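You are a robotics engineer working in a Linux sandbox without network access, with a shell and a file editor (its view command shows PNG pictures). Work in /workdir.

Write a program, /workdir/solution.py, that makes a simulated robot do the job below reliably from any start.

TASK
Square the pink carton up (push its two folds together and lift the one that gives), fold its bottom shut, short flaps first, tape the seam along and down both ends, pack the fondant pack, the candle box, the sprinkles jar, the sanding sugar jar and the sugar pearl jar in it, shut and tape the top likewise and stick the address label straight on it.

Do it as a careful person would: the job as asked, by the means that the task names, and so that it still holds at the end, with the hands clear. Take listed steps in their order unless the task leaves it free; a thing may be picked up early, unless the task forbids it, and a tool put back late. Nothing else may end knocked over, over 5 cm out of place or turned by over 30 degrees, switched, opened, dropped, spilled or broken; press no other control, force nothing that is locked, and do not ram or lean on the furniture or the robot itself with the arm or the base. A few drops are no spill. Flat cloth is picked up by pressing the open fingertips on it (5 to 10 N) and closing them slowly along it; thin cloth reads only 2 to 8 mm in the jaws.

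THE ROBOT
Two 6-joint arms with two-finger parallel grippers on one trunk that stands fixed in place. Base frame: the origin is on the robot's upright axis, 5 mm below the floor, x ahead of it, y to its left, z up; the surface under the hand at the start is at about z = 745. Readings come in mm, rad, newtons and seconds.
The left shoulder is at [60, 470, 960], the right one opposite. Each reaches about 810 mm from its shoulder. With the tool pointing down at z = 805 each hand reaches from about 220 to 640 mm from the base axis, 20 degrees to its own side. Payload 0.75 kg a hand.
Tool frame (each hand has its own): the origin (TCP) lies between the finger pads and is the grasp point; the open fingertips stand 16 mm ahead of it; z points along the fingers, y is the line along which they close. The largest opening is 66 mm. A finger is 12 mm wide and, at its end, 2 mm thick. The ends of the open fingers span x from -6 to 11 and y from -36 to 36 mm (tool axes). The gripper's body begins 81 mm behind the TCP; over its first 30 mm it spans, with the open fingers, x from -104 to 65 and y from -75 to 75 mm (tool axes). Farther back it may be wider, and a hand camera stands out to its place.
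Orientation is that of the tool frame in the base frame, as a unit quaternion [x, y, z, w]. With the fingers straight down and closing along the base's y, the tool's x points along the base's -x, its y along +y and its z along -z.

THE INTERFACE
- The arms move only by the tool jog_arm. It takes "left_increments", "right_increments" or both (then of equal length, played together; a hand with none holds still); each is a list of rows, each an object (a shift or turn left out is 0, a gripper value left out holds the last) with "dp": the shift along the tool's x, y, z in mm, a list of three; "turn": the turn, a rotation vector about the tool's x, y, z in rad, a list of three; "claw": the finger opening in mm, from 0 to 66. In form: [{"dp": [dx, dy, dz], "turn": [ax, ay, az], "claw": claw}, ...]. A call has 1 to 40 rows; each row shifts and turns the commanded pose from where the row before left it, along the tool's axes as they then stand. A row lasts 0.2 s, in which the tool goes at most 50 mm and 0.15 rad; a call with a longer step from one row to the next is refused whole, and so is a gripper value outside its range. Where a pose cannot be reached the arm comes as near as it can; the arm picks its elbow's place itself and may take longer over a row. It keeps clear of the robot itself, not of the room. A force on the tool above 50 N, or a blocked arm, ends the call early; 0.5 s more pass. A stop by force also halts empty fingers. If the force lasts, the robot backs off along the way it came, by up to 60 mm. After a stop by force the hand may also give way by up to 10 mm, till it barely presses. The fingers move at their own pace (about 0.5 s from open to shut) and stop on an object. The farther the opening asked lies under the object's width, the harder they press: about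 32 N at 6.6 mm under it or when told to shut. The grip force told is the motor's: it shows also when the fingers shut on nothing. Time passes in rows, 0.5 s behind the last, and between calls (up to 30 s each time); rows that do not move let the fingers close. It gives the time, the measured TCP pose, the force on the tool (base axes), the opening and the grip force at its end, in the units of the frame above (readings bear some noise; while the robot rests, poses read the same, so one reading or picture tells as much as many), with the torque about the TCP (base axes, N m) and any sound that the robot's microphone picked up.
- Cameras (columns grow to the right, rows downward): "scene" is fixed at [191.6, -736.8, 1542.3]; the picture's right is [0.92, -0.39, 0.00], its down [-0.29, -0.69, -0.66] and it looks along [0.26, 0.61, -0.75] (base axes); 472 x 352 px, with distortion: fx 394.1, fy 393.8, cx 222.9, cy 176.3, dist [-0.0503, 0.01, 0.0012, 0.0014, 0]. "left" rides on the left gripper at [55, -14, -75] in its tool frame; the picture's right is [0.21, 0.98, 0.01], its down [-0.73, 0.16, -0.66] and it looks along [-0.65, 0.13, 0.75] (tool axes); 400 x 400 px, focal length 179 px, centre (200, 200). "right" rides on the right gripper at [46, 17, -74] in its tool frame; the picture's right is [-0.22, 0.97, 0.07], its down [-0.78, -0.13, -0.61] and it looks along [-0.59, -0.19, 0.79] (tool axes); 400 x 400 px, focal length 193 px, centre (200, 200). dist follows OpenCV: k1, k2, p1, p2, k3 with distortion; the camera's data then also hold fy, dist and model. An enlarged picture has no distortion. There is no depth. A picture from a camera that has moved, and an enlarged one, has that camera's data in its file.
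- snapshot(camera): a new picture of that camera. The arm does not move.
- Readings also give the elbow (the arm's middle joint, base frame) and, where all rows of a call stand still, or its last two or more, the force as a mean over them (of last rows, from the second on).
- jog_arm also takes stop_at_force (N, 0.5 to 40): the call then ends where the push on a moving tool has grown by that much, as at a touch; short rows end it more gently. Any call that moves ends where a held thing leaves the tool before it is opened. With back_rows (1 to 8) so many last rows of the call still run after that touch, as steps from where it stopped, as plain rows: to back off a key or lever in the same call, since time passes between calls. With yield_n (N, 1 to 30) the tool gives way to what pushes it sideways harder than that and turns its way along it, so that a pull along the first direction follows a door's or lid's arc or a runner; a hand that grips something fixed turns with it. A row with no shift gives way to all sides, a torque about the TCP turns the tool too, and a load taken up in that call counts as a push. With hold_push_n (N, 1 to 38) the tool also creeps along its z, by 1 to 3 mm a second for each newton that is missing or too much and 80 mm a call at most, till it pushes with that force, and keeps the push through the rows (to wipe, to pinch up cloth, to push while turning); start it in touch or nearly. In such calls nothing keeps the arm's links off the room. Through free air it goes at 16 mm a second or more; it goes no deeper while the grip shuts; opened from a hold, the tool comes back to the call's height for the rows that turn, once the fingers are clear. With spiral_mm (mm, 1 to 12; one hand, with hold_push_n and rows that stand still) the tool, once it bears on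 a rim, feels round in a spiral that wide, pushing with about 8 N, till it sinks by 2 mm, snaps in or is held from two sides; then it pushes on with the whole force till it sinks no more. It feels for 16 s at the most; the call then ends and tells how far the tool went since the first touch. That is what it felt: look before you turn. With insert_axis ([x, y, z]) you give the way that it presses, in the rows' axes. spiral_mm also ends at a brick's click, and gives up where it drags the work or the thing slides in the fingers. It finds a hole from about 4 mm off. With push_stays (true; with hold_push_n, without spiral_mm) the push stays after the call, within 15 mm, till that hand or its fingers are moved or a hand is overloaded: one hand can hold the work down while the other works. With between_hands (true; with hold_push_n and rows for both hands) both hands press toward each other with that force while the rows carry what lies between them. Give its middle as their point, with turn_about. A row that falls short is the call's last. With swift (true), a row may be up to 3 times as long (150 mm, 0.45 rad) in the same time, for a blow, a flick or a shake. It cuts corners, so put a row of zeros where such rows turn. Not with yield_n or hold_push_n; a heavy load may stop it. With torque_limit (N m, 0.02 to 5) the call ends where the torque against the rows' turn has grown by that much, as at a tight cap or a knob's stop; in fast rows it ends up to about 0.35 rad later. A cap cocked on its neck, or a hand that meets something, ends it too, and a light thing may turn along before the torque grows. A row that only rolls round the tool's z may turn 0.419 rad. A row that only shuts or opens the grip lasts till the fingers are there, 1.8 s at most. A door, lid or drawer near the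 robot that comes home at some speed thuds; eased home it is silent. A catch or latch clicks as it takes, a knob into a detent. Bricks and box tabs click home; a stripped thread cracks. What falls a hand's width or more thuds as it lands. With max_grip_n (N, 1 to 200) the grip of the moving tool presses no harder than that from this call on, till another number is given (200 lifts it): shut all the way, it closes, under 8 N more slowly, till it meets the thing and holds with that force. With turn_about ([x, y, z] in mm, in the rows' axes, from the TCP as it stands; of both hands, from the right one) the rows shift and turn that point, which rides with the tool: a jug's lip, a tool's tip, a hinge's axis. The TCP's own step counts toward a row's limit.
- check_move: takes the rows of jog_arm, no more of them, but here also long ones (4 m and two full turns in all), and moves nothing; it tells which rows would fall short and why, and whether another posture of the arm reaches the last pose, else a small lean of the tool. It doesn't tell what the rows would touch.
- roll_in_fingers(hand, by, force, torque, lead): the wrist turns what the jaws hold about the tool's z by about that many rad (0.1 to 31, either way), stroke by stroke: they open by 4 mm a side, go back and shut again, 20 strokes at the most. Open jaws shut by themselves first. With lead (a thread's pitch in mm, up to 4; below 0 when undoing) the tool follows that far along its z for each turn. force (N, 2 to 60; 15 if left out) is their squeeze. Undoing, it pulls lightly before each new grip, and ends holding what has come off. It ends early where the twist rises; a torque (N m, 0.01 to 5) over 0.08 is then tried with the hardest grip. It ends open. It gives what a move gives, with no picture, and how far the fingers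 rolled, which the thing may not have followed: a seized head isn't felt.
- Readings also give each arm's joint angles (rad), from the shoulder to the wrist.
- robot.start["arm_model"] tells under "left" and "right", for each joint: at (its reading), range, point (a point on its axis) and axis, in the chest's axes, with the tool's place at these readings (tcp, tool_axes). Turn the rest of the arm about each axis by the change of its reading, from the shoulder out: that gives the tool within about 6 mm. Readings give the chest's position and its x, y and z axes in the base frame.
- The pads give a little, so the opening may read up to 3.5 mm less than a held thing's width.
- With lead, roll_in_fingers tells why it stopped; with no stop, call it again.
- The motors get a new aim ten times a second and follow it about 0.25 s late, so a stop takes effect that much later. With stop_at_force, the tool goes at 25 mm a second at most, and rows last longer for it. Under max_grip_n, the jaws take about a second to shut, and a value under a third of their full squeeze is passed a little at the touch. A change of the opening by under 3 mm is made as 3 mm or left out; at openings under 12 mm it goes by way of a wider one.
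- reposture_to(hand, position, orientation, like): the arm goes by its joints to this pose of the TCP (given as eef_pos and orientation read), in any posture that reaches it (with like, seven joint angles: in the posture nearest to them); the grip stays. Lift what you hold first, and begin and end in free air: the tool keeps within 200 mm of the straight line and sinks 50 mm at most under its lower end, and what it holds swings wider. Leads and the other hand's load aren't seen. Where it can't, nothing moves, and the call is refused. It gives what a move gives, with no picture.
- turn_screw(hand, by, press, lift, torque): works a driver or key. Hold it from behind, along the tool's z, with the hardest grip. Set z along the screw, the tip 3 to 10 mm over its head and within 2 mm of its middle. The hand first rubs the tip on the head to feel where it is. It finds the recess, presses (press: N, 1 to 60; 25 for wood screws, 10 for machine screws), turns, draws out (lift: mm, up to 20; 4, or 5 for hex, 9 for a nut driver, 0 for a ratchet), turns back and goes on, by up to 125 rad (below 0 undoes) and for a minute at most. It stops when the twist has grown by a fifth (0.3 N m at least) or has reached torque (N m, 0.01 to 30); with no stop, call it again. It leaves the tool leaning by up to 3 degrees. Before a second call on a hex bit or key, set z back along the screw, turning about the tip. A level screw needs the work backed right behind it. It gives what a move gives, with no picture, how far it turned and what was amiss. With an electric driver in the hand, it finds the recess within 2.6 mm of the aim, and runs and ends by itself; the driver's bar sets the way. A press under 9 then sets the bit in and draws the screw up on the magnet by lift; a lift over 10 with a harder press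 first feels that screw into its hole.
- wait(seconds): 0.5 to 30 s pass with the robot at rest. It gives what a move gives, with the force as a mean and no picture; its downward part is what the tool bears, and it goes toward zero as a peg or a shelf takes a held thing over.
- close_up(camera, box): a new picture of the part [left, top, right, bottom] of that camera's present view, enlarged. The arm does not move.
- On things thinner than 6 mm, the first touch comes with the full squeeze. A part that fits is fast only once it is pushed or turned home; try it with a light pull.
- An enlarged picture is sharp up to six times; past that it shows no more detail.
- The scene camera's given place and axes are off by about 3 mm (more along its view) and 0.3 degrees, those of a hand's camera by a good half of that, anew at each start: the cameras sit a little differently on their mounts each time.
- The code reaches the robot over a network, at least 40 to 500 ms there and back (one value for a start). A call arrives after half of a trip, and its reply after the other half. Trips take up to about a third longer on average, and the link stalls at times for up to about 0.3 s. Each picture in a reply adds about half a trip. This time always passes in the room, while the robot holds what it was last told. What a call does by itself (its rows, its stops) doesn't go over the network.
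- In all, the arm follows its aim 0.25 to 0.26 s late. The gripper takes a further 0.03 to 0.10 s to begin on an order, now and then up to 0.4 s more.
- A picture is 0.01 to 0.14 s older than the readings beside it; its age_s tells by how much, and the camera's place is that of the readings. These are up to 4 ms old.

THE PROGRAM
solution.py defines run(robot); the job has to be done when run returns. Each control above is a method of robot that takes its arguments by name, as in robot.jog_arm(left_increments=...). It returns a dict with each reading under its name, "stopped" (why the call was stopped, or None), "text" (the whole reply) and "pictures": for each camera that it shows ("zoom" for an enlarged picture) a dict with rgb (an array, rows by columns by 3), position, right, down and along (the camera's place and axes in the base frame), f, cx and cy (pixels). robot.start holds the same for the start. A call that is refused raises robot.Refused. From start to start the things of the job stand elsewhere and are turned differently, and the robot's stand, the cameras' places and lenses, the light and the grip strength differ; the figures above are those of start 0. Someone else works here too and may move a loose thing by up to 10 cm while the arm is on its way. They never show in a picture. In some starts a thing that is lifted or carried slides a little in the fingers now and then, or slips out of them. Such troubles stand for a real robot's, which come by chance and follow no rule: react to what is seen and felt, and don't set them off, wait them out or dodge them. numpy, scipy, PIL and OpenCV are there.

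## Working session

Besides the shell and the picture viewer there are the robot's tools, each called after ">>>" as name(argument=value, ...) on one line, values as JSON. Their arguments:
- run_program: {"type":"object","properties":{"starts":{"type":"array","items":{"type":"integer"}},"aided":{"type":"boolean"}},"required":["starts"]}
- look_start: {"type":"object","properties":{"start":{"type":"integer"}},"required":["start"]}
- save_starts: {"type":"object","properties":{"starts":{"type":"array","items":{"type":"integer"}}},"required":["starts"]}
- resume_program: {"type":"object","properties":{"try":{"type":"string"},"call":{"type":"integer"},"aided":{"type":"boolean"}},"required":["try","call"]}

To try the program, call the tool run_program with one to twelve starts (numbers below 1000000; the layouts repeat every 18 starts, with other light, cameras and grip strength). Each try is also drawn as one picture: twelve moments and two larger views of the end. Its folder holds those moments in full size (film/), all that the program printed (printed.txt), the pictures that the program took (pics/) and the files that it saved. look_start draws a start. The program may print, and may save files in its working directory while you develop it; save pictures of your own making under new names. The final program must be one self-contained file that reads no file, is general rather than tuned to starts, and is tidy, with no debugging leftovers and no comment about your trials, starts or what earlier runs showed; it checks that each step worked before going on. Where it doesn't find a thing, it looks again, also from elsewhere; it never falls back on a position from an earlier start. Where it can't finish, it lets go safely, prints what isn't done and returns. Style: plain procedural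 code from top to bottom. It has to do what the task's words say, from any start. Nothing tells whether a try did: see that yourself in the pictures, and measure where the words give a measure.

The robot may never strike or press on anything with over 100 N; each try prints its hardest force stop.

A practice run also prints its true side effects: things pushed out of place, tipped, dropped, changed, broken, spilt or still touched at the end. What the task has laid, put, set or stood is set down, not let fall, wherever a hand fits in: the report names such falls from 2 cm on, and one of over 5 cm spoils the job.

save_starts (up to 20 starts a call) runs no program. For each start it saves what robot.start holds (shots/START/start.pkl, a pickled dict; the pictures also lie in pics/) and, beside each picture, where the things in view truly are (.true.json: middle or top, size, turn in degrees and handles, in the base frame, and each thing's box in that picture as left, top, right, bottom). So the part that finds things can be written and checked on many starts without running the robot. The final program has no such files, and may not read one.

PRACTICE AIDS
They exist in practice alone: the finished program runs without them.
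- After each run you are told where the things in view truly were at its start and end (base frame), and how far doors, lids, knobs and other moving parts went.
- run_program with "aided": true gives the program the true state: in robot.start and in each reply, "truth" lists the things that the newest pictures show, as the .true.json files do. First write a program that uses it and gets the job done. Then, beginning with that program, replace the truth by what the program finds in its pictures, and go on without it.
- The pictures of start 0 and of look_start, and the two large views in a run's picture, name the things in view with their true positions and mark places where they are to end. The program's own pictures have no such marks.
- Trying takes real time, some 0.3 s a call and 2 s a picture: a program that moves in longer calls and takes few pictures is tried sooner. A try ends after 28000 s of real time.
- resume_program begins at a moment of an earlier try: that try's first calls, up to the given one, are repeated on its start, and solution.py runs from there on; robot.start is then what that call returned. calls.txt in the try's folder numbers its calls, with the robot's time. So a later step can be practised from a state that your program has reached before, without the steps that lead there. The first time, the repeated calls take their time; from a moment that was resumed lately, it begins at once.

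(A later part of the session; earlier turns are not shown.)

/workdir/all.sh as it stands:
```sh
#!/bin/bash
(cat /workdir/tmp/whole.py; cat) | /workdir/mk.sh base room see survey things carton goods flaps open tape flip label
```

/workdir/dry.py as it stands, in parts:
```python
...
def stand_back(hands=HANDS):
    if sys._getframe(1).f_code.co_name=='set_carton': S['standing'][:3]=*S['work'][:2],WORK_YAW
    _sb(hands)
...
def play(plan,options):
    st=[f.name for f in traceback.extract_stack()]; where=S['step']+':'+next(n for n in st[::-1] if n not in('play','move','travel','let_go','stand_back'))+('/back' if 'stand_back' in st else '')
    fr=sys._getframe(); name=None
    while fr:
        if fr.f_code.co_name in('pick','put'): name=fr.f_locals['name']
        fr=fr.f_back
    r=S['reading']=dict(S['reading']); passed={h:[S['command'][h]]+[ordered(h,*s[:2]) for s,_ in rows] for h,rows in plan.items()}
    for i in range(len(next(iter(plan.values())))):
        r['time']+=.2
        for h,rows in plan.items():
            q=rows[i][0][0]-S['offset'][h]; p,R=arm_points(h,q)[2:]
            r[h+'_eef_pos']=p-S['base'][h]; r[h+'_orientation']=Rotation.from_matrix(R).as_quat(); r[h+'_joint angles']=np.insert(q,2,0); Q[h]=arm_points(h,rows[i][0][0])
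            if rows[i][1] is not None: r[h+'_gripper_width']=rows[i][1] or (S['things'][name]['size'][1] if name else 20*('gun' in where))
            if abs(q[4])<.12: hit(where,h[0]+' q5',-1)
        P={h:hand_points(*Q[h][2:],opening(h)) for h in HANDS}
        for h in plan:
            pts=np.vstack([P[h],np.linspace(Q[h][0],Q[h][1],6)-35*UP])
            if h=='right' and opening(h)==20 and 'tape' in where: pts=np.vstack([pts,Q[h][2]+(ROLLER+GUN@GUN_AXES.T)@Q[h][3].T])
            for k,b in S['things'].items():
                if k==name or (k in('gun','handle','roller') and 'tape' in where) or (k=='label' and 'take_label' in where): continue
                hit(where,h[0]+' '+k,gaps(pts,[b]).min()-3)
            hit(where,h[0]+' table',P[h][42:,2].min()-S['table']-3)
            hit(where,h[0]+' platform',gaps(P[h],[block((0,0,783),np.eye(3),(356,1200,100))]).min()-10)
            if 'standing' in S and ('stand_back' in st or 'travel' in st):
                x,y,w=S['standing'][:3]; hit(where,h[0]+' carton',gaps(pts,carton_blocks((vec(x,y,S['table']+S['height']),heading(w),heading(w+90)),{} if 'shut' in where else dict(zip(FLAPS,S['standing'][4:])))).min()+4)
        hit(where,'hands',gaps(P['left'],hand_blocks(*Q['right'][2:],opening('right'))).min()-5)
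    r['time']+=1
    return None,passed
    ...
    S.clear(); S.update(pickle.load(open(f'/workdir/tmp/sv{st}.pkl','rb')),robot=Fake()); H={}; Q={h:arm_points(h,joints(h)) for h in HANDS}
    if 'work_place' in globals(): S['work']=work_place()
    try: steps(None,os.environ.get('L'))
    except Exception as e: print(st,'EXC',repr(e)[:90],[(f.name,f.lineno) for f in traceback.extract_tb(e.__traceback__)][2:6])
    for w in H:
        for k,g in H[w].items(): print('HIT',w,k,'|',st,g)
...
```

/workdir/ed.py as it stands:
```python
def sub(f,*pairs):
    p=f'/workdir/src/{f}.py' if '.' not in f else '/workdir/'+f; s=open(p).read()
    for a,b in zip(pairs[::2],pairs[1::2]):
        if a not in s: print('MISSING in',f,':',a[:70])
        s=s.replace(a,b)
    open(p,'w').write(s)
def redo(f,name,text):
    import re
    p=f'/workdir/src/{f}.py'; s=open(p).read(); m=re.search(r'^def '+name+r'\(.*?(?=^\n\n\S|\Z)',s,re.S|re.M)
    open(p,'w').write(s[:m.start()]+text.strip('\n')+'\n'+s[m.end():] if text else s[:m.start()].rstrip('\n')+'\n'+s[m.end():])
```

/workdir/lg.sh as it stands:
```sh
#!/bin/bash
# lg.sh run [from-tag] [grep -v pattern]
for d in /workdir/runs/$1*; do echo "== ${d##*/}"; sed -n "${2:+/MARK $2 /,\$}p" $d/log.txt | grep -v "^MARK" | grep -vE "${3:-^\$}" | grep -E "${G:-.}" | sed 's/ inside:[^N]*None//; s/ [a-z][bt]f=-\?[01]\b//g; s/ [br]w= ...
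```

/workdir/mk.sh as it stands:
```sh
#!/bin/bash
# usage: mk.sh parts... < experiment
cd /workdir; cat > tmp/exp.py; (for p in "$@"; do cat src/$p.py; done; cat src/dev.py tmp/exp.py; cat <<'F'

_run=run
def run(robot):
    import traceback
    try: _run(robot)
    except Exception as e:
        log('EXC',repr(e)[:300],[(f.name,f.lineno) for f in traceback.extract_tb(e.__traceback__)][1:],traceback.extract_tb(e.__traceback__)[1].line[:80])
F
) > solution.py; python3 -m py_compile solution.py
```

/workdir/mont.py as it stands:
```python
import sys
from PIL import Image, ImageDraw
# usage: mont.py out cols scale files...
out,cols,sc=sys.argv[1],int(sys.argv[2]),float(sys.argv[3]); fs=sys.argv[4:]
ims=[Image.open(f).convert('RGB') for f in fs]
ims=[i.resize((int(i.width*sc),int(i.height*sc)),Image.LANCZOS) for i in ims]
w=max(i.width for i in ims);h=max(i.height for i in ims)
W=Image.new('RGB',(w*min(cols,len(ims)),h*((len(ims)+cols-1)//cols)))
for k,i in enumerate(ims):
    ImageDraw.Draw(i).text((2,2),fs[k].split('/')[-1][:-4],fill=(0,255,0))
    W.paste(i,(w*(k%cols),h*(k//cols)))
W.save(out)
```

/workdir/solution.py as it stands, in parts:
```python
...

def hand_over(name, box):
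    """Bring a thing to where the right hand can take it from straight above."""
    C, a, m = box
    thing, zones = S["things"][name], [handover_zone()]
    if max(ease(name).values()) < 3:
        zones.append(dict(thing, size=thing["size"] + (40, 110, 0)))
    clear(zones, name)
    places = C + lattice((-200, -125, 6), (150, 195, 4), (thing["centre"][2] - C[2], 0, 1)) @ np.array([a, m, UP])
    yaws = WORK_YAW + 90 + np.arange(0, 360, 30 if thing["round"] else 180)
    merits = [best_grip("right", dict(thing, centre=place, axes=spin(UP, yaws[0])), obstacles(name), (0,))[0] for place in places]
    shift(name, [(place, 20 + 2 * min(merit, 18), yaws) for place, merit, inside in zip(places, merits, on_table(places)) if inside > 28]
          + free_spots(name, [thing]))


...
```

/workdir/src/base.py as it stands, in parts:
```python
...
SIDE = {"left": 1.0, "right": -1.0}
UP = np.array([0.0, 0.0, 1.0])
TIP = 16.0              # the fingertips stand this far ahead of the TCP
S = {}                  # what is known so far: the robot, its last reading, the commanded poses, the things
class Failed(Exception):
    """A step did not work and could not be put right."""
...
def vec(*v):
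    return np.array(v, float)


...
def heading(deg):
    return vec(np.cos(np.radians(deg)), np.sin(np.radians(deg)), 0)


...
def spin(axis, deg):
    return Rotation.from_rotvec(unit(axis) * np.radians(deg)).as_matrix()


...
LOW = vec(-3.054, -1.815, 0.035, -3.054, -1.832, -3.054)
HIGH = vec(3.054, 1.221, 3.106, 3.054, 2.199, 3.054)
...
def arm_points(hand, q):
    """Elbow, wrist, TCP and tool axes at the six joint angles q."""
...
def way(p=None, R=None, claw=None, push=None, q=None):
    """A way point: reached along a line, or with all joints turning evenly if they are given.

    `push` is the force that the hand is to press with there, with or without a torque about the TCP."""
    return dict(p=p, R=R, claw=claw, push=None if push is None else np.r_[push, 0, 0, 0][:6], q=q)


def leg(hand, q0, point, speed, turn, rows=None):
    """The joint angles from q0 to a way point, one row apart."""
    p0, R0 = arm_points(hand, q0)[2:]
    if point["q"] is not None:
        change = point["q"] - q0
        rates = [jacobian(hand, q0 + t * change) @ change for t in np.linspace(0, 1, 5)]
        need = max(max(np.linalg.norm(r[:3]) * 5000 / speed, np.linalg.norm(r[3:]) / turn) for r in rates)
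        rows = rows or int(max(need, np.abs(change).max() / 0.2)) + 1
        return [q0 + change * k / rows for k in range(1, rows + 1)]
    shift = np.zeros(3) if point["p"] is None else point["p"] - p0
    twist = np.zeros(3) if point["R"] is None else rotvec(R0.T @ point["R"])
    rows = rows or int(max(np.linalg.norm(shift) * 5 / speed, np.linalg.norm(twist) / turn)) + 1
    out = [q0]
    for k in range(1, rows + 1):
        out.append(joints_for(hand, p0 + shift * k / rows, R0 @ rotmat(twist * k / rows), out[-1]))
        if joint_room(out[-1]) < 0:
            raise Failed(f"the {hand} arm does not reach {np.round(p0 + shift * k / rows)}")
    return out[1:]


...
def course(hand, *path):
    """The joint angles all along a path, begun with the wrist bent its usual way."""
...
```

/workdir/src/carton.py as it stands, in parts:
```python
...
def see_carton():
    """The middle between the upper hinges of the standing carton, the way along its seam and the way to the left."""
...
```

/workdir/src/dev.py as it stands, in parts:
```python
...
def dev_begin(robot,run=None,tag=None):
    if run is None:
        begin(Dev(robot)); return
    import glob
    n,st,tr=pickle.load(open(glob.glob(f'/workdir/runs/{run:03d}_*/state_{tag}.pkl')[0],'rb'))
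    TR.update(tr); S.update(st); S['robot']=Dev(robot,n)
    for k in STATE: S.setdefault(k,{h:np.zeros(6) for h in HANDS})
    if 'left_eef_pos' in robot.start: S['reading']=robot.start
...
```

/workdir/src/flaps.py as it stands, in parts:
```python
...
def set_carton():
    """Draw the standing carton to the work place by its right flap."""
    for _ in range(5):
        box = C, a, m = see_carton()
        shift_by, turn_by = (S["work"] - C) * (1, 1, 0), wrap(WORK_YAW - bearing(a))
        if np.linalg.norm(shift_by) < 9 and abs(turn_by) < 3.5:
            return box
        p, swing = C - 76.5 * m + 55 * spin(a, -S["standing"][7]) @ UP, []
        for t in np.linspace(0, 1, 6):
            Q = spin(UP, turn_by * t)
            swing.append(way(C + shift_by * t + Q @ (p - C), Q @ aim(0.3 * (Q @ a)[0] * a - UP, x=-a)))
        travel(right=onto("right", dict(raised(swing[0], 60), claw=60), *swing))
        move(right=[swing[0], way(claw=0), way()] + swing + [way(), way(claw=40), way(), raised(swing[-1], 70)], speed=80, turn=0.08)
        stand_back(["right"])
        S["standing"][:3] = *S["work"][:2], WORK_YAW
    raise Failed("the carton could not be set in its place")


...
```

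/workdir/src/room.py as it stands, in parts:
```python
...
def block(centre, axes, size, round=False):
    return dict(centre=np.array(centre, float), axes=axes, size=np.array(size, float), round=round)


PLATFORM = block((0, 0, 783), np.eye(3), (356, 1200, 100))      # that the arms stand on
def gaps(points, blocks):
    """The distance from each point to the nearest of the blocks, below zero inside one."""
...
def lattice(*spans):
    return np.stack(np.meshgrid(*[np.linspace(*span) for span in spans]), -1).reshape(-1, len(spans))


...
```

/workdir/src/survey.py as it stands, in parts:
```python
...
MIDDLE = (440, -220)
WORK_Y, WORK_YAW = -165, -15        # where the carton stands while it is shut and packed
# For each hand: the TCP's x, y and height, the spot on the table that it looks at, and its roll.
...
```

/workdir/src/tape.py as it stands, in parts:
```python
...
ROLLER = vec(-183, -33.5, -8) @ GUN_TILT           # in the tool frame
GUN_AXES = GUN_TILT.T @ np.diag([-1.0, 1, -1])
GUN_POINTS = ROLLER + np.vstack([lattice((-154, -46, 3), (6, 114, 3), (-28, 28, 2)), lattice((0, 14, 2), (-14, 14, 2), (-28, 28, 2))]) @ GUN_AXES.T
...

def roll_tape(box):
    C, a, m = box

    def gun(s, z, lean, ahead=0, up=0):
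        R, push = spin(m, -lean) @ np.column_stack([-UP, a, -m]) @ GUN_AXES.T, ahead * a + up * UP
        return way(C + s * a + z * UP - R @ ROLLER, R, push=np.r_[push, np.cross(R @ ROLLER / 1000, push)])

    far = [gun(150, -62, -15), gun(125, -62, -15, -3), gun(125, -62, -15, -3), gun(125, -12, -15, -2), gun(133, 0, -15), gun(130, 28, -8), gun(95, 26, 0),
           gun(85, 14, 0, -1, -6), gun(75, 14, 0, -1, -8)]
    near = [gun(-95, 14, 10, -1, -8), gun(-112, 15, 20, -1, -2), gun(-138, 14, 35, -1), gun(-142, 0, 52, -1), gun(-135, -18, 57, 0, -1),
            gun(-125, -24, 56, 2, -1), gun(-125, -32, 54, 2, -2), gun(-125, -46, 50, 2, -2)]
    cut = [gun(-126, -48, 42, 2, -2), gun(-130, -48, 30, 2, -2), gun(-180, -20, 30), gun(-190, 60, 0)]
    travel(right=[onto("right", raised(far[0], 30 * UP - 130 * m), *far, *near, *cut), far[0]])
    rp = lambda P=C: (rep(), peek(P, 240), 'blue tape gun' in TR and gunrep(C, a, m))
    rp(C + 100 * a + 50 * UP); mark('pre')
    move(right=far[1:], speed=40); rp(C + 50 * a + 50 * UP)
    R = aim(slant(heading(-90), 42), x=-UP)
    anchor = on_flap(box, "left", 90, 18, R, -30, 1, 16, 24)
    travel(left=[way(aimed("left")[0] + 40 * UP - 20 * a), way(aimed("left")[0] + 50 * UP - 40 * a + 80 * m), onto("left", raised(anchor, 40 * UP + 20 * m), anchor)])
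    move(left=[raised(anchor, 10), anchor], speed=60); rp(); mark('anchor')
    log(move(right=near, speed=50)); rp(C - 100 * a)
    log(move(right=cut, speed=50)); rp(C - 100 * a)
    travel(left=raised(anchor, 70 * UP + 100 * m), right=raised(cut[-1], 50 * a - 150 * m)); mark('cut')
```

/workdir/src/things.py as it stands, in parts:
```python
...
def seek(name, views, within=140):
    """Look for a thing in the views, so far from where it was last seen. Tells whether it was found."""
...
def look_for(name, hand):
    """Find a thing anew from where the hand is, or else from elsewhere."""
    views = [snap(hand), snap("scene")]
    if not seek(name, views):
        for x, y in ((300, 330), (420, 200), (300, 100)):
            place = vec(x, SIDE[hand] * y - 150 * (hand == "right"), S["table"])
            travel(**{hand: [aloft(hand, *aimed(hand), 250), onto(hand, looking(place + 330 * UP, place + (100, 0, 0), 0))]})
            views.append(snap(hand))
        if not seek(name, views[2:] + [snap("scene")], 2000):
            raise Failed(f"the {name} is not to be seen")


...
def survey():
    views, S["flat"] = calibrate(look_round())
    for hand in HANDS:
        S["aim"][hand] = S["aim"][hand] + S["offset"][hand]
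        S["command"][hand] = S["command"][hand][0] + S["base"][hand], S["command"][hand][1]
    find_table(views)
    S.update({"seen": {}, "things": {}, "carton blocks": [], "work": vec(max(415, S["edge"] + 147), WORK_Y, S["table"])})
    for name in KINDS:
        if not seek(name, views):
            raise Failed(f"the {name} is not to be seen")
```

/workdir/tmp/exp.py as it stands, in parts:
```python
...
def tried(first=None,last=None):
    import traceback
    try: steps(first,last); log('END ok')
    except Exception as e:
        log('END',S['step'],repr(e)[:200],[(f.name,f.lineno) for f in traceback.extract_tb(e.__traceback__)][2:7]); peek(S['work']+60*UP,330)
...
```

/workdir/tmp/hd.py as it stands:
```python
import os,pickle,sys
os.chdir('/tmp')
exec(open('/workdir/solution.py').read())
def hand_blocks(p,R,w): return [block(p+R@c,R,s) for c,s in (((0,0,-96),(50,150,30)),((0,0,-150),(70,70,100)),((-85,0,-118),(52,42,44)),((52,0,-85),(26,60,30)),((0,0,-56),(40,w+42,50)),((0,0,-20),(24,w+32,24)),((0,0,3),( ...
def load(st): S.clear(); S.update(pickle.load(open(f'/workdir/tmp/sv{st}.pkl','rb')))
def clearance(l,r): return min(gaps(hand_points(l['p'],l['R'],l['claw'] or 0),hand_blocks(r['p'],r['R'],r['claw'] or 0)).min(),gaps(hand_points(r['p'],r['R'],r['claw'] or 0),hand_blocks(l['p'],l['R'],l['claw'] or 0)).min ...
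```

```bash
cd /workdir && grep -n "WORK_YAW" src/*.py dry.py | cut -c1-60 | wc -l; sed -i 's/WORK_YAW/S["yaw"]/g' src/{goods,flaps,open,tape}.py dry.py && python3 - <<'E'
from ed import *
sub('survey','WORK_Y, WORK_YAW = -165, -15        # where the carton stands while it is shut and packed','WORK_Y = -165           # where the carton stands while it is shut and packed')
sub('things',', "work": vec(max(415, S["edge"] + 147), WORK_Y, S["table"])})','})','''            raise Failed(f"the {name} is not to be seen")
''' if 0 else '''        if not seek(name, views):
            raise Failed(f"the {name} is not to be seen")
''','''        if not seek(name, views):
            raise Failed(f"the {name} is not to be seen")
    choose_work_place()
''')
sub('tape','def roll_tape(box):','''def gun_at(box, s, z, lean, ahead=0, up=0):
    """A way point with the gun's roller at s along the seam and z over it, and its handle leaning toward the robot."""
    C, a, m = box
    R, push = spin(m, -lean) @ np.column_stack([-UP, a, -m]) @ GUN_AXES.T, ahead * a + up * UP
    return way(C + s * a + z * UP - R @ ROLLER, R, push=np.r_[push, np.cross(R @ ROLLER / 1000, push)])


def choose_work_place():
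    """The carton stands the more askew, the less room the leaflet leaves for the gun at its far end."""
    for S["yaw"] in range(-15, -41, -5):
        S["work"] = vec(max(430 + S["yaw"], S["edge"] + 147), WORK_Y, S["table"])
        far = gun_at((S["work"] + 103 * UP, heading(S["yaw"]), heading(S["yaw"] + 90)), 145, -62, -7)
        leaflet = S["things"]["leaflet"]
        if ((leaflet["centre"] - far["p"] - GUN_POINTS @ far["R"].T) @ leaflet["axes"][:, 0]).min() > -8:
            return


def roll_tape(box):''','''    def gun(s, z, lean, ahead=0, up=0):
        R, push = spin(m, -lean) @ np.column_stack([-UP, a, -m]) @ GUN_AXES.T, ahead * a + up * UP
        return way(C + s * a + z * UP - R @ ROLLER, R, push=np.r_[push, np.cross(R @ ROLLER / 1000, push)])
''','''    def gun(*place):
        return gun_at(box, *place)
''','gun(150, -62, -15), gun(125, -62, -15, -3), gun(125, -62, -15, -3), gun(125, -12, -15, -2), gun(133, 0, -15), gun(130, 28, -8)','gun(145, -62, -7), gun(125, -62, -7, -3), gun(125, -62, -7, -3), gun(125, -12, -7, -2), gun(133, 0, -7), gun(130, 28, -5)')
sub('dry.py',"if 'work_place' in globals(): S['work']=work_place()","choose_work_place(); S['yaw']!=-15 and print(st,'WORK',S['work'],S['yaw'])")
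sub('base','''        return [q0 + change * k / rows for k in range(1, rows + 1)]
''','''        steps, floor = [q0 + change * k / rows for k in range(1, rows + 1)], min(lowest(hand, q0), lowest(hand, point["q"]))
        for q in steps:
            p = arm_points(hand, q)[2]
            q[1] -= max(floor - 3 - lowest(hand, q), 0) / np.hypot(p[0] - 60, p[1] - 470 * SIDE[hand])
        return steps
''','def leg(hand','''def lowest(hand, q):
    return hand_points(*arm_points(hand, q)[2:], 66)[:, 2].min()


def leg(hand''','one row apart."""','one row apart; on a way by the joints the hand is kept from dipping."""')
redo('room','hand_points','''FINGERS = lattice((-1, 1, 3), (-1, 1, 2), (0, 1, 7)).T
GRIPPER = np.vstack([lattice((-25, 25, 2), (-75, 75, 9), (-111, -81, 3)), lattice((40, 65, 2), (-30, 30, 4), (-100, -70, 3)),
                     lattice((-111, -60, 4), (-21, 21, 3), (-140, -96, 3)), lattice((-35, 35, 3), (-35, 35, 3), (-200, -120, 4))])


def hand_points(p, R, claw):
    u, v, t = FINGERS
    fingers = np.column_stack([u * (7 + 23 * t), v * (claw / 2 + 2 + 19 * np.minimum(1.8 * t, 1)), TIP - 97 * t])
    return p + np.vstack([fingers, GRIPPER]) @ R.T
''')
E
./all.sh <<'E'
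def run(robot): dev_begin(robot); tried()
E
cat dryall.sh; sh dryall.sh
```

```text
8
sh /workdir/tmp/both.sh /workdir/dry.py | python3 -c "
import sys
H={}
for l in sys.stdin:
    if l.startswith('HIT'): k,v=l[4:].split('|'); H.setdefault(k,[]).append(v.split())
    else: print(l.rstrip()[:220])
for k,v in H.items(): print(k,' '.join(a+':'+b for a,b in v) if len(v)<7 else f'{len(v)}x worst {min(int(b) for a,b in v)}')
"
10 WORK [ 395. -165.  744.] -35
10 EXC Failed('the right arm does not reach [ 303.  -91. 1119.]') [('<lambda>', 1735), ('taping', 1731), ('roll_tape', 1493), ('onto', 356)]
pack:pick l label  1:-8
ttape:roll_tape r platform  9x worst -7
label:take_label l platform  1:-1
flip:turn_over r handle  2:-12 9:-4
pack:pick l red jar  3:-7
pack:pick l white jar  7:-7
bshut:fold_right_flap r q5  10:-1
bshut:hold_seam r q5  10:-1
pack:pick r carton  11:-2
tshut:fold_right_flap l platform  14:0
pack:pick l platform  17:-2
```

```bash
cd /workdir && cat > tmp/t1.py <<'E'
exec(open('/workdir/tmp/hd.py').read())
load(10); print(S['table'])
L=S['things']['leaflet']
for H in (175,103):
 for x,y,yaw in ((415,-165,-15),(395,-165,-15),(365,-165,-15),(365,-200,-15),(380,-165,-25),(380,-200,-25),(360,-165,-5),(395,-200,-35)):
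  box=C,a,m=vec(x,y,S['table']+H),heading(yaw),heading(yaw+90)
  W=[gun_at(box,*w) for w in ((145,-62,-7),(130,28,-5),(75,14,0),(-95,14,10),(-138,14,35),(-142,0,52),(-135,-18,57),(-125,-46,50),(-130,-48,30),(-180,-20,30),(-190,60,0))]
  lf=((L['centre']-W[0]['p']-GUN_POINTS@W[0]['R'].T)@L['axes'][:,0]).min()
  g=[int(gaps(hand_points(w['p'],w['R'],20),[PLATFORM]).min()) for w in W[5:]]
  try: q=course('right',*W); r=(np.minimum(q-LOW,HIGH-q).min(0)).round(2),q[:,4].min().round(2)
  except Failed as e: r=e
  print(H,x,y,yaw,'leaf',round(lf),g,r)
w=W[6]; P=hand_points(w['p'],w['R'],20); i=P[:,2].argmin(); print(w['p'],P[i],(P[i]-w['p'])@w['R'])
E
python3 -W ignore tmp/t1.py
```

```text
744.0210839234198
175 415 -165 -15 leaf -30 [128, 99, 86, 110, 105, 182] (array([2. , 0.5, 0.5, 0.3, 0.7, 2. ]), np.float64(1.05))
175 395 -165 -15 leaf -12 [122, 99, 86, 96, 100, 178] (array([1.9, 0.5, 0.5, 0.2, 0.7, 2. ]), np.float64(1.02))
175 365 -165 -15 leaf 14 [115, 96, 75, 79, 98, 176] (array([1.7, 0.6, 0.4, 0.1, 0.7, 2.1]), np.float64(0.98))
175 365 -200 -15 leaf 19 [115, 96, 75, 79, 98, 176] (array([1.8, 0.6, 0.3, 0.2, 0.7, 2. ]), np.float64(0.99))
175 380 -165 -25 leaf 17 [116, 98, 79, 83, 98, 176] the right arm does not reach [ 158.  -53. 1073.]
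175 380 -200 -25 leaf 22 [116, 98, 79, 83, 98, 176] the right arm does not reach [ 164.  -90. 1074.]
175 360 -165 -5 leaf 9 [116, 97, 77, 81, 98, 176] (array([1.9, 0.5, 0.3, 0.5, 0.6, 1.9]), np.float64(1.11))
175 395 -200 -35 leaf 31 [120, 99, 86, 91, 100, 178] the right arm does not reach [ 263.  -98. 1109.]
103 415 -165 -15 leaf -62 [56, 27, 14, 45, 45, 113] (array([2. , 0.3, 0.5, 0.3, 0.5, 2.1]), np.float64(1.34))
103 395 -165 -15 leaf -44 [56, 27, 14, 36, 31, 107] (array([1.9, 0.3, 0.5, 0.2, 0.5, 2.1]), np.float64(1.33))
103 365 -165 -15 leaf -17 [44, 27, 14, 28, 26, 104] (array([1.7, 0.4, 0.4, 0.1, 0.4, 2.1]), np.float64(1.31))
103 365 -200 -15 leaf -12 [44, 27, 14, 28, 26, 104] (array([1.8, 0.4, 0.3, 0.2, 0.3, 2. ]), np.float64(1.34))
103 380 -165 -25 leaf -14 [48, 27, 14, 36, 26, 104] the right arm does not reach [ 158.  -53. 1001.]
103 380 -200 -25 leaf -9 [48, 27, 14, 36, 26, 104] the right arm does not reach [143. -81. 986.]
103 360 -165 -5 leaf -22 [45, 27, 14, 34, 26, 104] (array([1.9, 0.3, 0.3, 0.5, 0.4, 2. ]), np.float64(1.41))
103 395 -200 -35 leaf 0 [56, 27, 14, 36, 31, 107] the right arm does not reach [ 263.  -98. 1037.]
[178.2 -38.4 956.8] [ 219.7 -181.8  856.3] [-111.  -21. -140.]
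```

```bash
cd /workdir && python3 - <<'E'
from ed import *
redo('tape','choose_work_place','''def choose_work_place(height):
    """Where the carton of that height is to stand: as far ahead as the leaflet leaves room for the gun, up to a limit."""
    leaflet = S["things"]["leaflet"]
    for x in range(415, 344, -5):
        S["work"], S["yaw"] = vec(max(x, S["edge"] + 147), WORK_Y, S["table"]), np.interp(x, (345, 385), (-9, -15))
        far = gun_at((S["work"] + height * UP, heading(S["yaw"]), heading(S["yaw"] + 90)), 142, -60, -7)
        if ((leaflet["centre"] - far["p"] - GUN_POINTS @ far["R"].T) @ leaflet["axes"][:, 0]).min() > -10:
            return
''')
sub('tape','gun(145, -62, -7)','gun(142, -62, -7)')
sub('things','choose_work_place()','choose_work_place(175)')
sub('flip','    C, a, m = see_carton()\n','    C, a, m = see_carton()\n    choose_work_place(103)\n')
sub('dry.py',"choose_work_place(); S['yaw']!=-15 and print(st,'WORK',S['work'],S['yaw'])","choose_work_place(175)","    for w in H:","    S['work'][0]<415 and print(st,'WORK',S['work'],S['yaw'])\n    for w in H:")
E
./all.sh <<'E'
def run(robot): dev_begin(robot); tried()
E
python3 -W ignore dry.py 10 1
```

```text
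10 EXC Failed('the fondant pack could not be packed') [('pack', 1074)]
10 WORK [ 350. -165.  744.] -9.75
HIT btape:roll_tape r leaflet | 10 -3
HIT splay:splay l q5 | 10 -1
HIT pack:pick l label | 1 -8
HIT ttape:roll_tape r platform | 1 -4
HIT label:take_label l platform | 1 -1
```

```bash
cd /workdir && python3 - <<'E'
from ed import *
sub('goods','block(S["work"] + spin(UP, S["yaw"]) @ vec(-160, 180, 0), spin(UP, S["yaw"]), (100, 90, 200))','block((max(307, S["edge"] + 39), 50, S["table"]), spin(UP, -15), (100, 90, 200))',
'def hand_over(name, box):','def hand_over(name):','''above."""
    C, a, m = box
    thing, zones''','''above."""
    thing, zones''','places = C + lattice((-200, -125, 6), (150, 195, 4), (thing["centre"][2] - C[2], 0, 1)) @ np.array([a, m, UP])','places = zones[0]["centre"] + lattice((-40, 35, 6), (-30, 15, 4), (thing["size"][2] / 2, 0, 1)) @ zones[0]["axes"].T','hand_over(name, box)','hand_over(name)')
E
./all.sh <<'E'
def run(robot): dev_begin(robot); tried()
E
sh dryall.sh
```

```text
10 EXC Failed('the fondant pack could not be packed') [('pack', 1073)]
10 WORK [ 350. -165.  744.] -9.75
pack:pick l label  1:-8
ttape:roll_tape r platform  9x worst -7
label:take_label l platform  1:-1
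flip:turn_over r handle  2:-12 9:-4
pack:pick l red jar  3:-7
pack:pick l white jar  7:-7
btape:roll_tape r leaflet  10:-3
splay:splay l q5  10:-1
pack:pick r carton  11:-2
tshut:fold_right_flap l platform  14:0
pack:pick l platform  17:-2
```

>>> run_program(starts=[0,6,10,12], aided=true)

```text
start 0: the program ran to its end; ended at 361 s after 195 calls; force stops 0; side effects: order carton back bottom is still touched; picture: runs/092_start0/film.png
truly, at the start (base frame, mm): fondant pack middle [335.0, 125.0, 762.0], turned 91.0 degrees; pink carton inside top [444.0, -167.0, 823.0], turned -100.0 degrees; candle box middle [331.0, 8.0, 757.0], turned -79.0 degrees; sprinkles jar middle [350.0, 213.0, 781.0], turned 161.0 degrees; sanding sugar jar middle [493.0, 210.0, 781.0], turned -149.0 degrees; sugar pearl jar middle [492.0, -29.0, 781.0], turned 38.0 degrees; address label middle [577.0, 89.0, 820.0], turned -91.0 degrees; pink carton front bottom flap middle [401.0, -159.0, 747.0], turned to 0.0 degrees (shut 90.0, open 0.0); pink carton left bottom flap middle [411.0, -125.0, 753.0], turned to 0.0 degrees (shut 90.0, open 0.0); pink carton back bottom flap middle [374.0, -307.0, 756.0], turned to 0.0 degrees (shut 90.0, open 0.0); pink carton right bottom flap middle [372.0, -342.0, 749.0], turned to -0.0 degrees (shut 90.0, open 0.0); pink carton left wall middle [494.0, -140.0, 753.0], turned to 2.0 degrees (shut 90.0, open 0.0); pink carton back wall middle [462.0, -322.0, 756.0], turned to 178.0 degrees (shut 90.0, open 0.0); label feeder middle [603.0, 88.0, 782.0], turned -91.0 degrees; pink carton right wall middle [456.0, -357.0, 749.0], turned to 2.0 degrees (shut 90.0, open 0.0); pink carton left top flap middle [578.0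, -155.0, 753.0], turned to 0.0 degrees (shut 90.0, open 0.0)
truly, at the end (base frame, mm): pink carton middle [399.0, -273.0, 867.0], turned -16.0 degrees; fondant pack middle [335.0, 125.0, 762.0], turned 91.0 degrees; pink carton inside top [420.0, -200.0, 914.0], turned -16.0 degrees; candle box middle [423.0, 271.0, 757.0], turned 2.0 degrees; sprinkles jar middle [350.0, 213.0, 781.0], turned 161.0 degrees; sugar pearl jar middle [324.0, 292.0, 781.0], turned -37.0 degrees; address label middle [577.0, 89.0, 820.0], turned -91.0 degrees; pink carton back bottom flap middle [444.0, -134.0, 959.0], turned to 7.6 degrees (shut 90.0, open 0.0); pink carton back wall middle [446.0, -127.0, 871.0], turned to 92.3 degrees (shut 90.0, open 0.0); pink carton left bottom flap middle [351.0, -182.0, 917.0], turned to 88.7 degrees (shut 90.0, open 0.0); pink carton front bottom flap middle [407.0, -246.0, 942.0], turned to 52.3 degrees (shut 90.0, open 0.0); pink carton right bottom flap middle [494.0, -220.0, 918.0], turned to 87.3 degrees (shut 90.0, open 0.0); pink carton left wall middle [315.0, -170.0, 869.0], turned to 87.7 degrees (shut 90.0, open 0.0); pink carton right wall middle [530.0, -230.0, 869.0], turned to 87.7 degrees (shut 90.0, open 0.0); pink carton back top flap middle [448.0, -121.0, 782.0], turned to -5.4 degrees (shut 90.0, open 0.0); pink carton front top flap middle [403.0, -259.0, 781.0], turned to 18.7 degrees (shut 90.0, open 0.0)
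truly, parts that move: pink carton front bottom flap turns from 90 (shut) to 0 (open) degrees: 0 at the start, -1.4 to 90.3 on the way, 52.3 at the end; pink carton left bottom flap turns from 90 (shut) to 0 (open) degrees: 0 at the start, 0 to 106.3 on the way, 88.7 at the end; pink carton back bottom flap turns from 90 (shut) to 0 (open) degrees: 0 at the start, -4.5 to 7.6 on the way, 7.6 at the end; pink carton right bottom flap turns from 90 (shut) to 0 (open) degrees: -0 at the start, -0 to 153.6 on the way, 87.3 at the end; pink carton left wall turns from 90 (shut) to 0 (open) degrees: 2 at the start, 2 to 135 on the way, 87.7 at the end; pink carton back wall turns from 90 (shut) to 0 (open) degrees: 178 at the start, 45 to 178 on the way, 92.3 at the end; pink carton right wall turns from 90 (shut) to 0 (open) degrees: 2 at the start, 2 to 135 on the way, 87.7 at the end; pink carton left top flap turns from 90 (shut) to 0 (open) degrees: 0 at the start, 0 to 0.3 on the way, 0.3 at the end

start 6: the program ran to its end; ended at 237 s after 135 calls; force stops 0; side effects: order carton back bottom is still touched; picture: runs/092_start6/film.png
truly, at the start (base frame, mm): pink carton middle [432.0, -75.0, 740.0], turned -91.0 degrees; fondant pack middle [306.0, 216.0, 754.0], turned 5.0 degrees; pink carton inside top [387.0, -74.0, 817.0], turned -91.0 degrees; candle box middle [445.0, 245.0, 751.0], turned 86.0 degrees; sprinkles jar middle [333.0, 128.0, 772.0], turned -109.0 degrees; sanding sugar jar middle [458.0, 92.0, 772.0], turned 113.0 degrees; sugar pearl jar middle [368.0, 320.0, 772.0], turned 46.0 degrees; address label middle [582.0, 206.0, 813.0], turned -80.0 degrees; pink carton left bottom flap middle [348.0, -38.0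, 747.0], turned to 0.0 degrees (shut 90.0, open 0.0); pink carton front bottom flap middle [343.0, -73.0, 740.0], turned to 0.0 degrees (shut 90.0, open 0.0); pink carton back bottom flap middle [339.0, -223.0, 749.0], turned to 0.0 degrees (shut 90.0, open 0.0); pink carton left wall middle [433.0, -40.0, 747.0], turned to 2.0 degrees (shut 90.0, open 0.0); pink carton back wall middle [428.0, -225.0, 749.0], turned to 178.0 degrees (shut 90.0, open 0.0); pink carton left top flap middle [518.0, -42.0, 747.0], turned to 0.0 degrees (shut 90.0, open 0.0); pink carton front top flap middle [521.0, -78.0, 740.0], turned to 0.0 degrees (shut 90.0, open 0.0); label feeder middle [608.0, 210.0, 776.0], turned -80.0 degrees
truly, at the end (base frame, mm): pink carton middle [398.0, -287.0, 865.0], turned -15.0 degrees; fondant pack middle [306.0, 216.0, 754.0], turned 5.0 degrees; pink carton inside top [418.0, -212.0, 908.0], turned -15.0 degrees; candle box middle [445.0, 245.0, 751.0], turned 86.0 degrees; sprinkles jar middle [333.0, 128.0, 772.0], turned -109.0 degrees; sanding sugar jar middle [458.0, 92.0, 772.0], turned 113.0 degrees; sugar pearl jar middle [368.0, 320.0, 772.0], turned 46.0 degrees; address label middle [582.0, 206.0, 813.0], turned -80.0 degrees; pink carton back bottom flap middle [432.0, -137.0, 952.0], turned to 2.5 degrees (shut 90.0, open 0.0); pink carton back wall middle [432.0, -137.0, 863.0], turned to 88.0 degrees (shut 90.0, open 0.0); pink carton right bottom flap middle [486.0, -231.0, 911.0], turned to 88.6 degrees (shut 90.0, open 0.0); pink carton left bottom flap middle [344.0, -191.0, 914.0], turned to 85.3 degrees (shut 90.0, open 0.0); pink carton front bottom flap middle [405.0, -257.0, 939.0], turned to 50.7 degrees (shut 90.0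, open 0.0); pink carton right wall middle [523.0, -240.0, 864.0], turned to 92.0 degrees (shut 90.0, open 0.0); pink carton left wall middle [307.0, -183.0, 864.0], turned to 92.1 degrees (shut 90.0, open 0.0); pink carton back top flap middle [434.0, -128.0, 775.0], turned to -14.7 degrees (shut 90.0, open 0.0)
truly, parts that move: pink carton left bottom flap turns from 90 (shut) to 0 (open) degrees: 0 at the start, -0.3 to 104.2 on the way, 85.3 at the end; pink carton front bottom flap turns from 90 (shut) to 0 (open) degrees: 0 at the start, -1.4 to 90.3 on the way, 50.7 at the end; pink carton back bottom flap turns from 90 (shut) to 0 (open) degrees: 0 at the start, -3.5 to 3.2 on the way, 2.5 at the end; pink carton left wall turns from 90 (shut) to 0 (open) degrees: 2 at the start, 2 to 135 on the way, 92.1 at the end; pink carton back wall turns from 90 (shut) to 0 (open) degrees: 178 at the start, 45 to 178 on the way, 88 at the end; pink carton left top flap turns from 90 (shut) to 0 (open) degrees: 0 at the start, 0 to 0 on the way, -0 at the end; pink carton front top flap turns from 90 (shut) to 0 (open) degrees: 0 at the start, 0 to 2.5 on the way, 1.9 at the end; pink carton back top flap turns from 90 (shut) to 0 (open) degrees: 0 at the start, -14.7 to 3 on the way, -14.7 at the end

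start 10: the program ran to its end; ended at 386 s after 186 calls; force stops 0; side effects: order carton back bottom is still touched; picture: runs/092_start10/film.png
truly, at the start (base frame, mm): pink carton middle [330.0, -201.0, 743.0], turned -78.0 degrees; fondant pack middle [323.0, 197.0, 757.0], turned 49.0 degrees; pink carton inside top [287.0, -211.0, 819.0], turned -78.0 degrees; candle box middle [306.0, 61.0, 753.0], turned -154.0 degrees; sprinkles jar middle [407.0, -33.0, 778.0], turned 4.0 degrees; sanding sugar jar middle [307.0, -49.0, 778.0], turned -102.0 degrees; sugar pearl jar middle [388.0, 42.0, 778.0], turned 39.0 degrees; address label middle [443.0, 152.0, 816.0], turned -95.0 degrees; pink carton back top flap middle [449.0, -329.0, 752.0], turned to 0.0 degrees (shut 90.0, open 0.0); pink carton right top flap middle [453.0, -364.0, 745.0], turned to -0.0 degrees (shut 90.0, open 0.0); label feeder middle [469.0, 150.0, 778.0], turned -95.0 degrees; pink carton back wall middle [362.0, -348.0, 752.0], turned to 178.0 degrees (shut 90.0, open 0.0); pink carton right wall middle [370.0, -382.0, 745.0], turned to 2.0 degrees (shut 90.0, open 0.0); pink carton back bottom flap middle [275.0, -367.0, 752.0], turned to 0.0 degrees (shut 90.0, open 0.0); pink carton right bottom flap middle [287.0, -400.0, 745.0], turned to -0.0 degrees (shut 90.0, open 0.0); leaflet middle [656.0, -181.0, 874.0], turned -81.0 degrees
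truly, at the end (base frame, mm): pink carton middle [379.0, -287.0, 865.0], turned -12.0 degrees; fondant pack middle [323.0, 197.0, 757.0], turned 49.0 degrees; pink carton inside top [394.0, -213.0, 910.0], turned -12.0 degrees; candle box middle [306.0, 61.0, 753.0], turned -154.0 degrees; sprinkles jar middle [393.0, 293.0, 778.0], turned 65.0 degrees; sanding sugar jar middle [248.0, 218.0, 778.0], turned -71.0 degrees; sugar pearl jar middle [326.0, 290.0, 778.0], turned 54.0 degrees; address label middle [443.0, 152.0, 816.0], turned -95.0 degrees; pink carton back bottom flap middle [415.0, -144.0, 956.0], turned to 7.8 degrees (shut 90.0, open 0.0); pink carton back wall middle [416.0, -138.0, 867.0], turned to 92.5 degrees (shut 90.0, open 0.0); pink carton left bottom flap middle [325.0, -200.0, 913.0], turned to 88.7 degrees (shut 90.0, open 0.0); pink carton front bottom flap middle [385.0, -259.0, 939.0], turned to 52.5 degrees (shut 90.0, open 0.0); pink carton right bottom flap middle [470.0, -227.0, 913.0], turned to 89.6 degrees (shut 90.0, open 0.0); pink carton left wall middle [288.0, -190.0, 866.0], turned to 87.5 degrees (shut 90.0, open 0.0); pink carton right wall middle [507.0, -235.0, 866.0], turned to 87.5 degrees (shut 90.0, open 0.0); pink carton back top flap middle [417.0, -134.0, 778.0], turned to -4.5 degrees (shut 90.0, open 0.0)
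truly, parts that move: pink carton back top flap turns from 90 (shut) to 0 (open) degrees: 0 at the start, -4.5 to 2.9 on the way, -4.5 at the end; pink carton right top flap turns from 90 (shut) to 0 (open) degrees: -0 at the start, -0 to -0 on the way, 0 at the end; pink carton back wall turns from 90 (shut) to 0 (open) degrees: 178 at the start, 45 to 178 on the way, 92.5 at the end; pink carton right wall turns from 90 (shut) to 0 (open) degrees: 2 at the start, 2 to 135 on the way, 87.5 at the end; pink carton back bottom flap turns from 90 (shut) to 0 (open) degrees: 0 at the start, -3.4 to 7.9 on the way, 7.8 at the end; pink carton right bottom flap turns from 90 (shut) to 0 (open) degrees: -0 at the start, -0 to 156 on the way, 89.6 at the end; pink carton front bottom flap turns from 90 (shut) to 0 (open) degrees: 0 at the start, -1.3 to 90.4 on the way, 52.5 at the end; pink carton left bottom flap turns from 90 (shut) to 0 (open) degrees: 0 at the start, -0.2 to 105.1 on the way, 88.7 at the end

start 12: the program ran to its end; ended at 252 s after 159 calls; force stops 0; side effects: order carton back bottom is still touched; picture: runs/092_start12/film.png
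truly, at the start (base frame, mm): fondant pack middle [287.0, 55.0, 759.0], turned -98.0 degrees; pink carton inside top [417.0, -257.0, 821.0], turned 12.0 degrees; candle box middle [417.0, 138.0, 754.0], turned 78.0 degrees; sprinkles jar middle [345.0, 232.0, 776.0], turned -41.0 degrees; sanding sugar jar middle [465.0, 9.0, 776.0], turned -91.0 degrees; sugar pearl jar middle [488.0, 251.0, 776.0], turned 85.0 degrees; address label middle [573.0, 36.0, 817.0], turned -93.0 degrees; pink carton left wall middle [373.0, -221.0, 750.0], turned to 2.0 degrees (shut 90.0, open 0.0); pink carton left top flap middle [356.0, -138.0, 750.0], turned to 0.0 degrees (shut 90.0, open 0.0); pink carton left bottom flap middle [391.0, -304.0, 750.0], turned to 0.0 degrees (shut 90.0, open 0.0); pink carton front top flap middle [389.0, -127.0, 744.0], turned to 0.0 degrees (shut 90.0, open 0.0); pink carton front bottom flap middle [426.0, -301.0, 744.0], turned to 0.0 degrees (shut 90.0, open 0.0); label feeder middle [599.0, 35.0, 780.0], turned -93.0 degrees; pink carton back top flap middle [536.0, -96.0, 753.0], turned to 0.0 degrees (shut 90.0, open 0.0); pink carton back wall middle [554.0, -183.0, 753.0], turned to 178.0 degrees (shut 90.0, open 0.0); pink carton back bottom flap middle [572.0, -270.0, 753.0], turned to 0.0 degrees (shut 90.0, open 0.0)
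truly, at the end (base frame, mm): pink carton middle [381.0, -340.0, 869.0], turned -12.0 degrees; fondant pack middle [287.0, 55.0, 759.0], turned -98.0 degrees; pink carton inside top [398.0, -263.0, 911.0], turned -12.0 degrees; candle box middle [417.0, 138.0, 754.0], turned 78.0 degrees; sprinkles jar middle [345.0, 232.0, 776.0], turned -41.0 degrees; sanding sugar jar middle [267.0, 198.0, 776.0], turned -140.0 degrees; sugar pearl jar middle [488.0, 251.0, 776.0], turned 85.0 degrees; address label middle [573.0, 36.0, 817.0], turned -93.0 degrees; pink carton back bottom flap middle [417.0, -163.0, 944.0], turned to -38.7 degrees (shut 90.0, open 0.0); pink carton back wall middle [411.0, -189.0, 864.0], turned to 89.2 degrees (shut 90.0, open 0.0); pink carton left bottom flap middle [325.0, -247.0, 917.0], turned to 84.9 degrees (shut 90.0, open 0.0); pink carton right bottom flap middle [468.0, -279.0, 915.0], turned to 87.1 degrees (shut 90.0, open 0.0); pink carton back top flap middle [414.0, -178.0, 778.0], turned to -21.9 degrees (shut 90.0, open 0.0); pink carton front bottom flap middle [387.0, -313.0, 948.0], turned to 39.9 degrees (shut 90.0, open 0.0); pink carton left wall middle [287.0, -240.0, 867.0], turned to 90.8 degrees (shut 90.0, open 0.0); pink carton right wall middle [506.0, -288.0, 867.0], turned to 90.8 degrees (shut 90.0, open 0.0)
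truly, parts that move: pink carton left wall turns from 90 (shut) to 0 (open) degrees: 2 at the start, 2 to 135 on the way, 90.8 at the end; pink carton left top flap turns from 90 (shut) to 0 (open) degrees: 0 at the start, 0 to 0 on the way, -0 at the end; pink carton left bottom flap turns from 90 (shut) to 0 (open) degrees: 0 at the start, -0.4 to 104.4 on the way, 84.9 at the end; pink carton front top flap turns from 90 (shut) to 0 (open) degrees: 0 at the start, 0 to 1.3 on the way, 1 at the end; pink carton front bottom flap turns from 90 (shut) to 0 (open) degrees: 0 at the start, -1.5 to 90.3 on the way, 39.9 at the end; pink carton back top flap turns from 90 (shut) to 0 (open) degrees: 0 at the start, -21.9 to 2.4 on the way, -21.9 at the end; pink carton back wall turns from 90 (shut) to 0 (open) degrees: 178 at the start, 45 to 178 on the way, 89.2 at the end; pink carton back bottom flap turns from 90 (shut) to 0 (open) degrees: 0 at the start, -38.7 to 5.3 on the way, -38.7 at the end
```

```bash
cd /workdir && G='END|stopped|thud|^push|^at' ./lg.sh 092
```

```text
== 092_start0
at 8.153469797074763
push 12 354
 [170] stopped in row 1 (right hand): the held thing left the tool; the commanded pose is now the measured one
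END btape Failed('the carton does not stand as it should') [('<lambda>', 1735), ('taping', 1731), ('see_carton', 887)]
survey=37 laid=100 square=139 stood=145 set=156 far=169 fork=178 right=182 out=184 bhold=190 bshut=190 
== 092_start10
at 6.959826453343339
push 12 355
 [167] stopped in row 1 (right hand): the held thing left the tool; the commanded pose is now the measured one
END btape Failed('the carton does not stand as it should') [('<lambda>', 1735), ('taping', 1731), ('see_carton', 887)]
survey=38 laid=95 square=123 stood=129 set=147 far=160 fork=169 right=173 out=175 bhold=181 bshut=181 
== 092_start12
at 8.410049853912597
push 10 361
END btape Failed('the carton does not stand as it should') [('<lambda>', 1735), ('taping', 1731), ('see_carton', 887)]
survey=37 laid=65 square=104 stood=110 set=121 far=134 fork=143 right=147 out=149 bhold=154 bshut=154 
== 092_start6
at 9.784029545457429
push 12 355
END btape Failed('the carton does not stand as it should') [('<lambda>', 1735), ('taping', 1731), ('see_carton', 887)]
survey=38 laid=52 square=80 stood=86 set=98 far=111 fork=119 right=123 out=125 bhold=130 bshut=130 
```

```bash
cd /workdir && ./lg.sh 092_start6 fork | head -8; R=runs/092_start6; python3 mont.py tmp/a.png 3 1 $R/p0123.png $R/p0125.png $R/p0128.png;  G='TRUE| \| l' ./lg.sh 092_start0 fork | head -7; G='TRUE| \| l' ./lg.sh 092_start12 fork | head -7
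```

```text
== 092_start6
[122] | l p[371 -96 915] e[11 2 -2] F[1 -4 18] w65.9 | r p[348 -187 952] e[-2 5 5] F[-4 -4 4] w24.1
[123] TRUE fbf=64 lbf=104 rbf=102 btf=3 lw=87 carton:[421 -237 865] y-9 t90
[124] | l p[289 -76 940] e[1 1 -5] F[1 -14 -4] w65.9 | r p[345 -197 928] e[-3 0 0] F[4 2 16] w23.9
[125] TRUE fbf=90 lbf=90 rbf=90 ftf=2 lw=92 carton:[410 -253 865] y-12 t90
[127] hold | l p[428 -155 953] e[2 4 25] F[-3 8 30] w65.9 | r p[344 -198 924] e[-5 -1 -4] F[1 1 13] w24.1
[128] TRUE bbf=3 fbf=90 lbf=90 rbf=90 lw=92 carton:[400 -283 862] y-15 t90
[134] carton [409 -210 -15 92 90 88 85 92] err [-0.2 0.2 0.3] 92 in 0.88 out 0.33 [9 71 41]
== 092_start0
[181] | l p[368 -94 924] e[9 3 -1] F[1 -2 16] w66.0 | r p[352 -189 959] e[2 2 3] F[-4 -5 3] w23.8
[182] TRUE fbf=67 lbf=105 rbf=99 btf=2 lw=87 carton:[408 -245 871] y-15 t90
[183] | l p[287 -76 952] e[-1 1 -1] F[2 -13 -4] w66.0 | r p[348 -194 936] e[0 2 -1] F[3 2 12] w24.1
[184] TRUE fbf=90 lbf=90 rbf=90 ftf=4 lw=87 carton:[406 -249 871] y-14 t90
[186] hold | l p[430 -152 961] e[0 0 0] F[-11 22 31] w66.0 | r p[347 -195 933] e[0 0 0] F[1 1 12] w24.1
[187] TRUE bbf=8 fbf=90 lbf=90 rbf=90 lw=88 carton:[400 -272 867] y-15 t89
== 092_start12
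[146] | l p[372 -92 916] e[14 7 -4] F[2 -1 17] w66.0 | r p[351 -190 952] e[2 3 2] F[-4 -4 5] w23.8
[147] TRUE fbf=67 lbf=104 rbf=92 btf=2 lw=87 carton:[409 -237 869] y-9 t90
[148] | l p[285 -79 945] e[-1 1 -3] F[2 -12 -3] w66.0 | r p[350 -198 932] e[2 1 1] F[0 2 21] w24.0
[149] TRUE fbf=90 lbf=90 rbf=90 lw=91 carton:[404 -243 869] y-8 t90
[151] hold | l p[424 -159 953] e[-2 0 22] F[-12 24 27] w66.0 | r p[351 -200 929] e[2 -2 -2] F[0 0 18] w23.8
[152] TRUE bbf=5 fbf=90 lbf=90 rbf=90 lw=91 carton:[388 -284 868] y-14 t90
```

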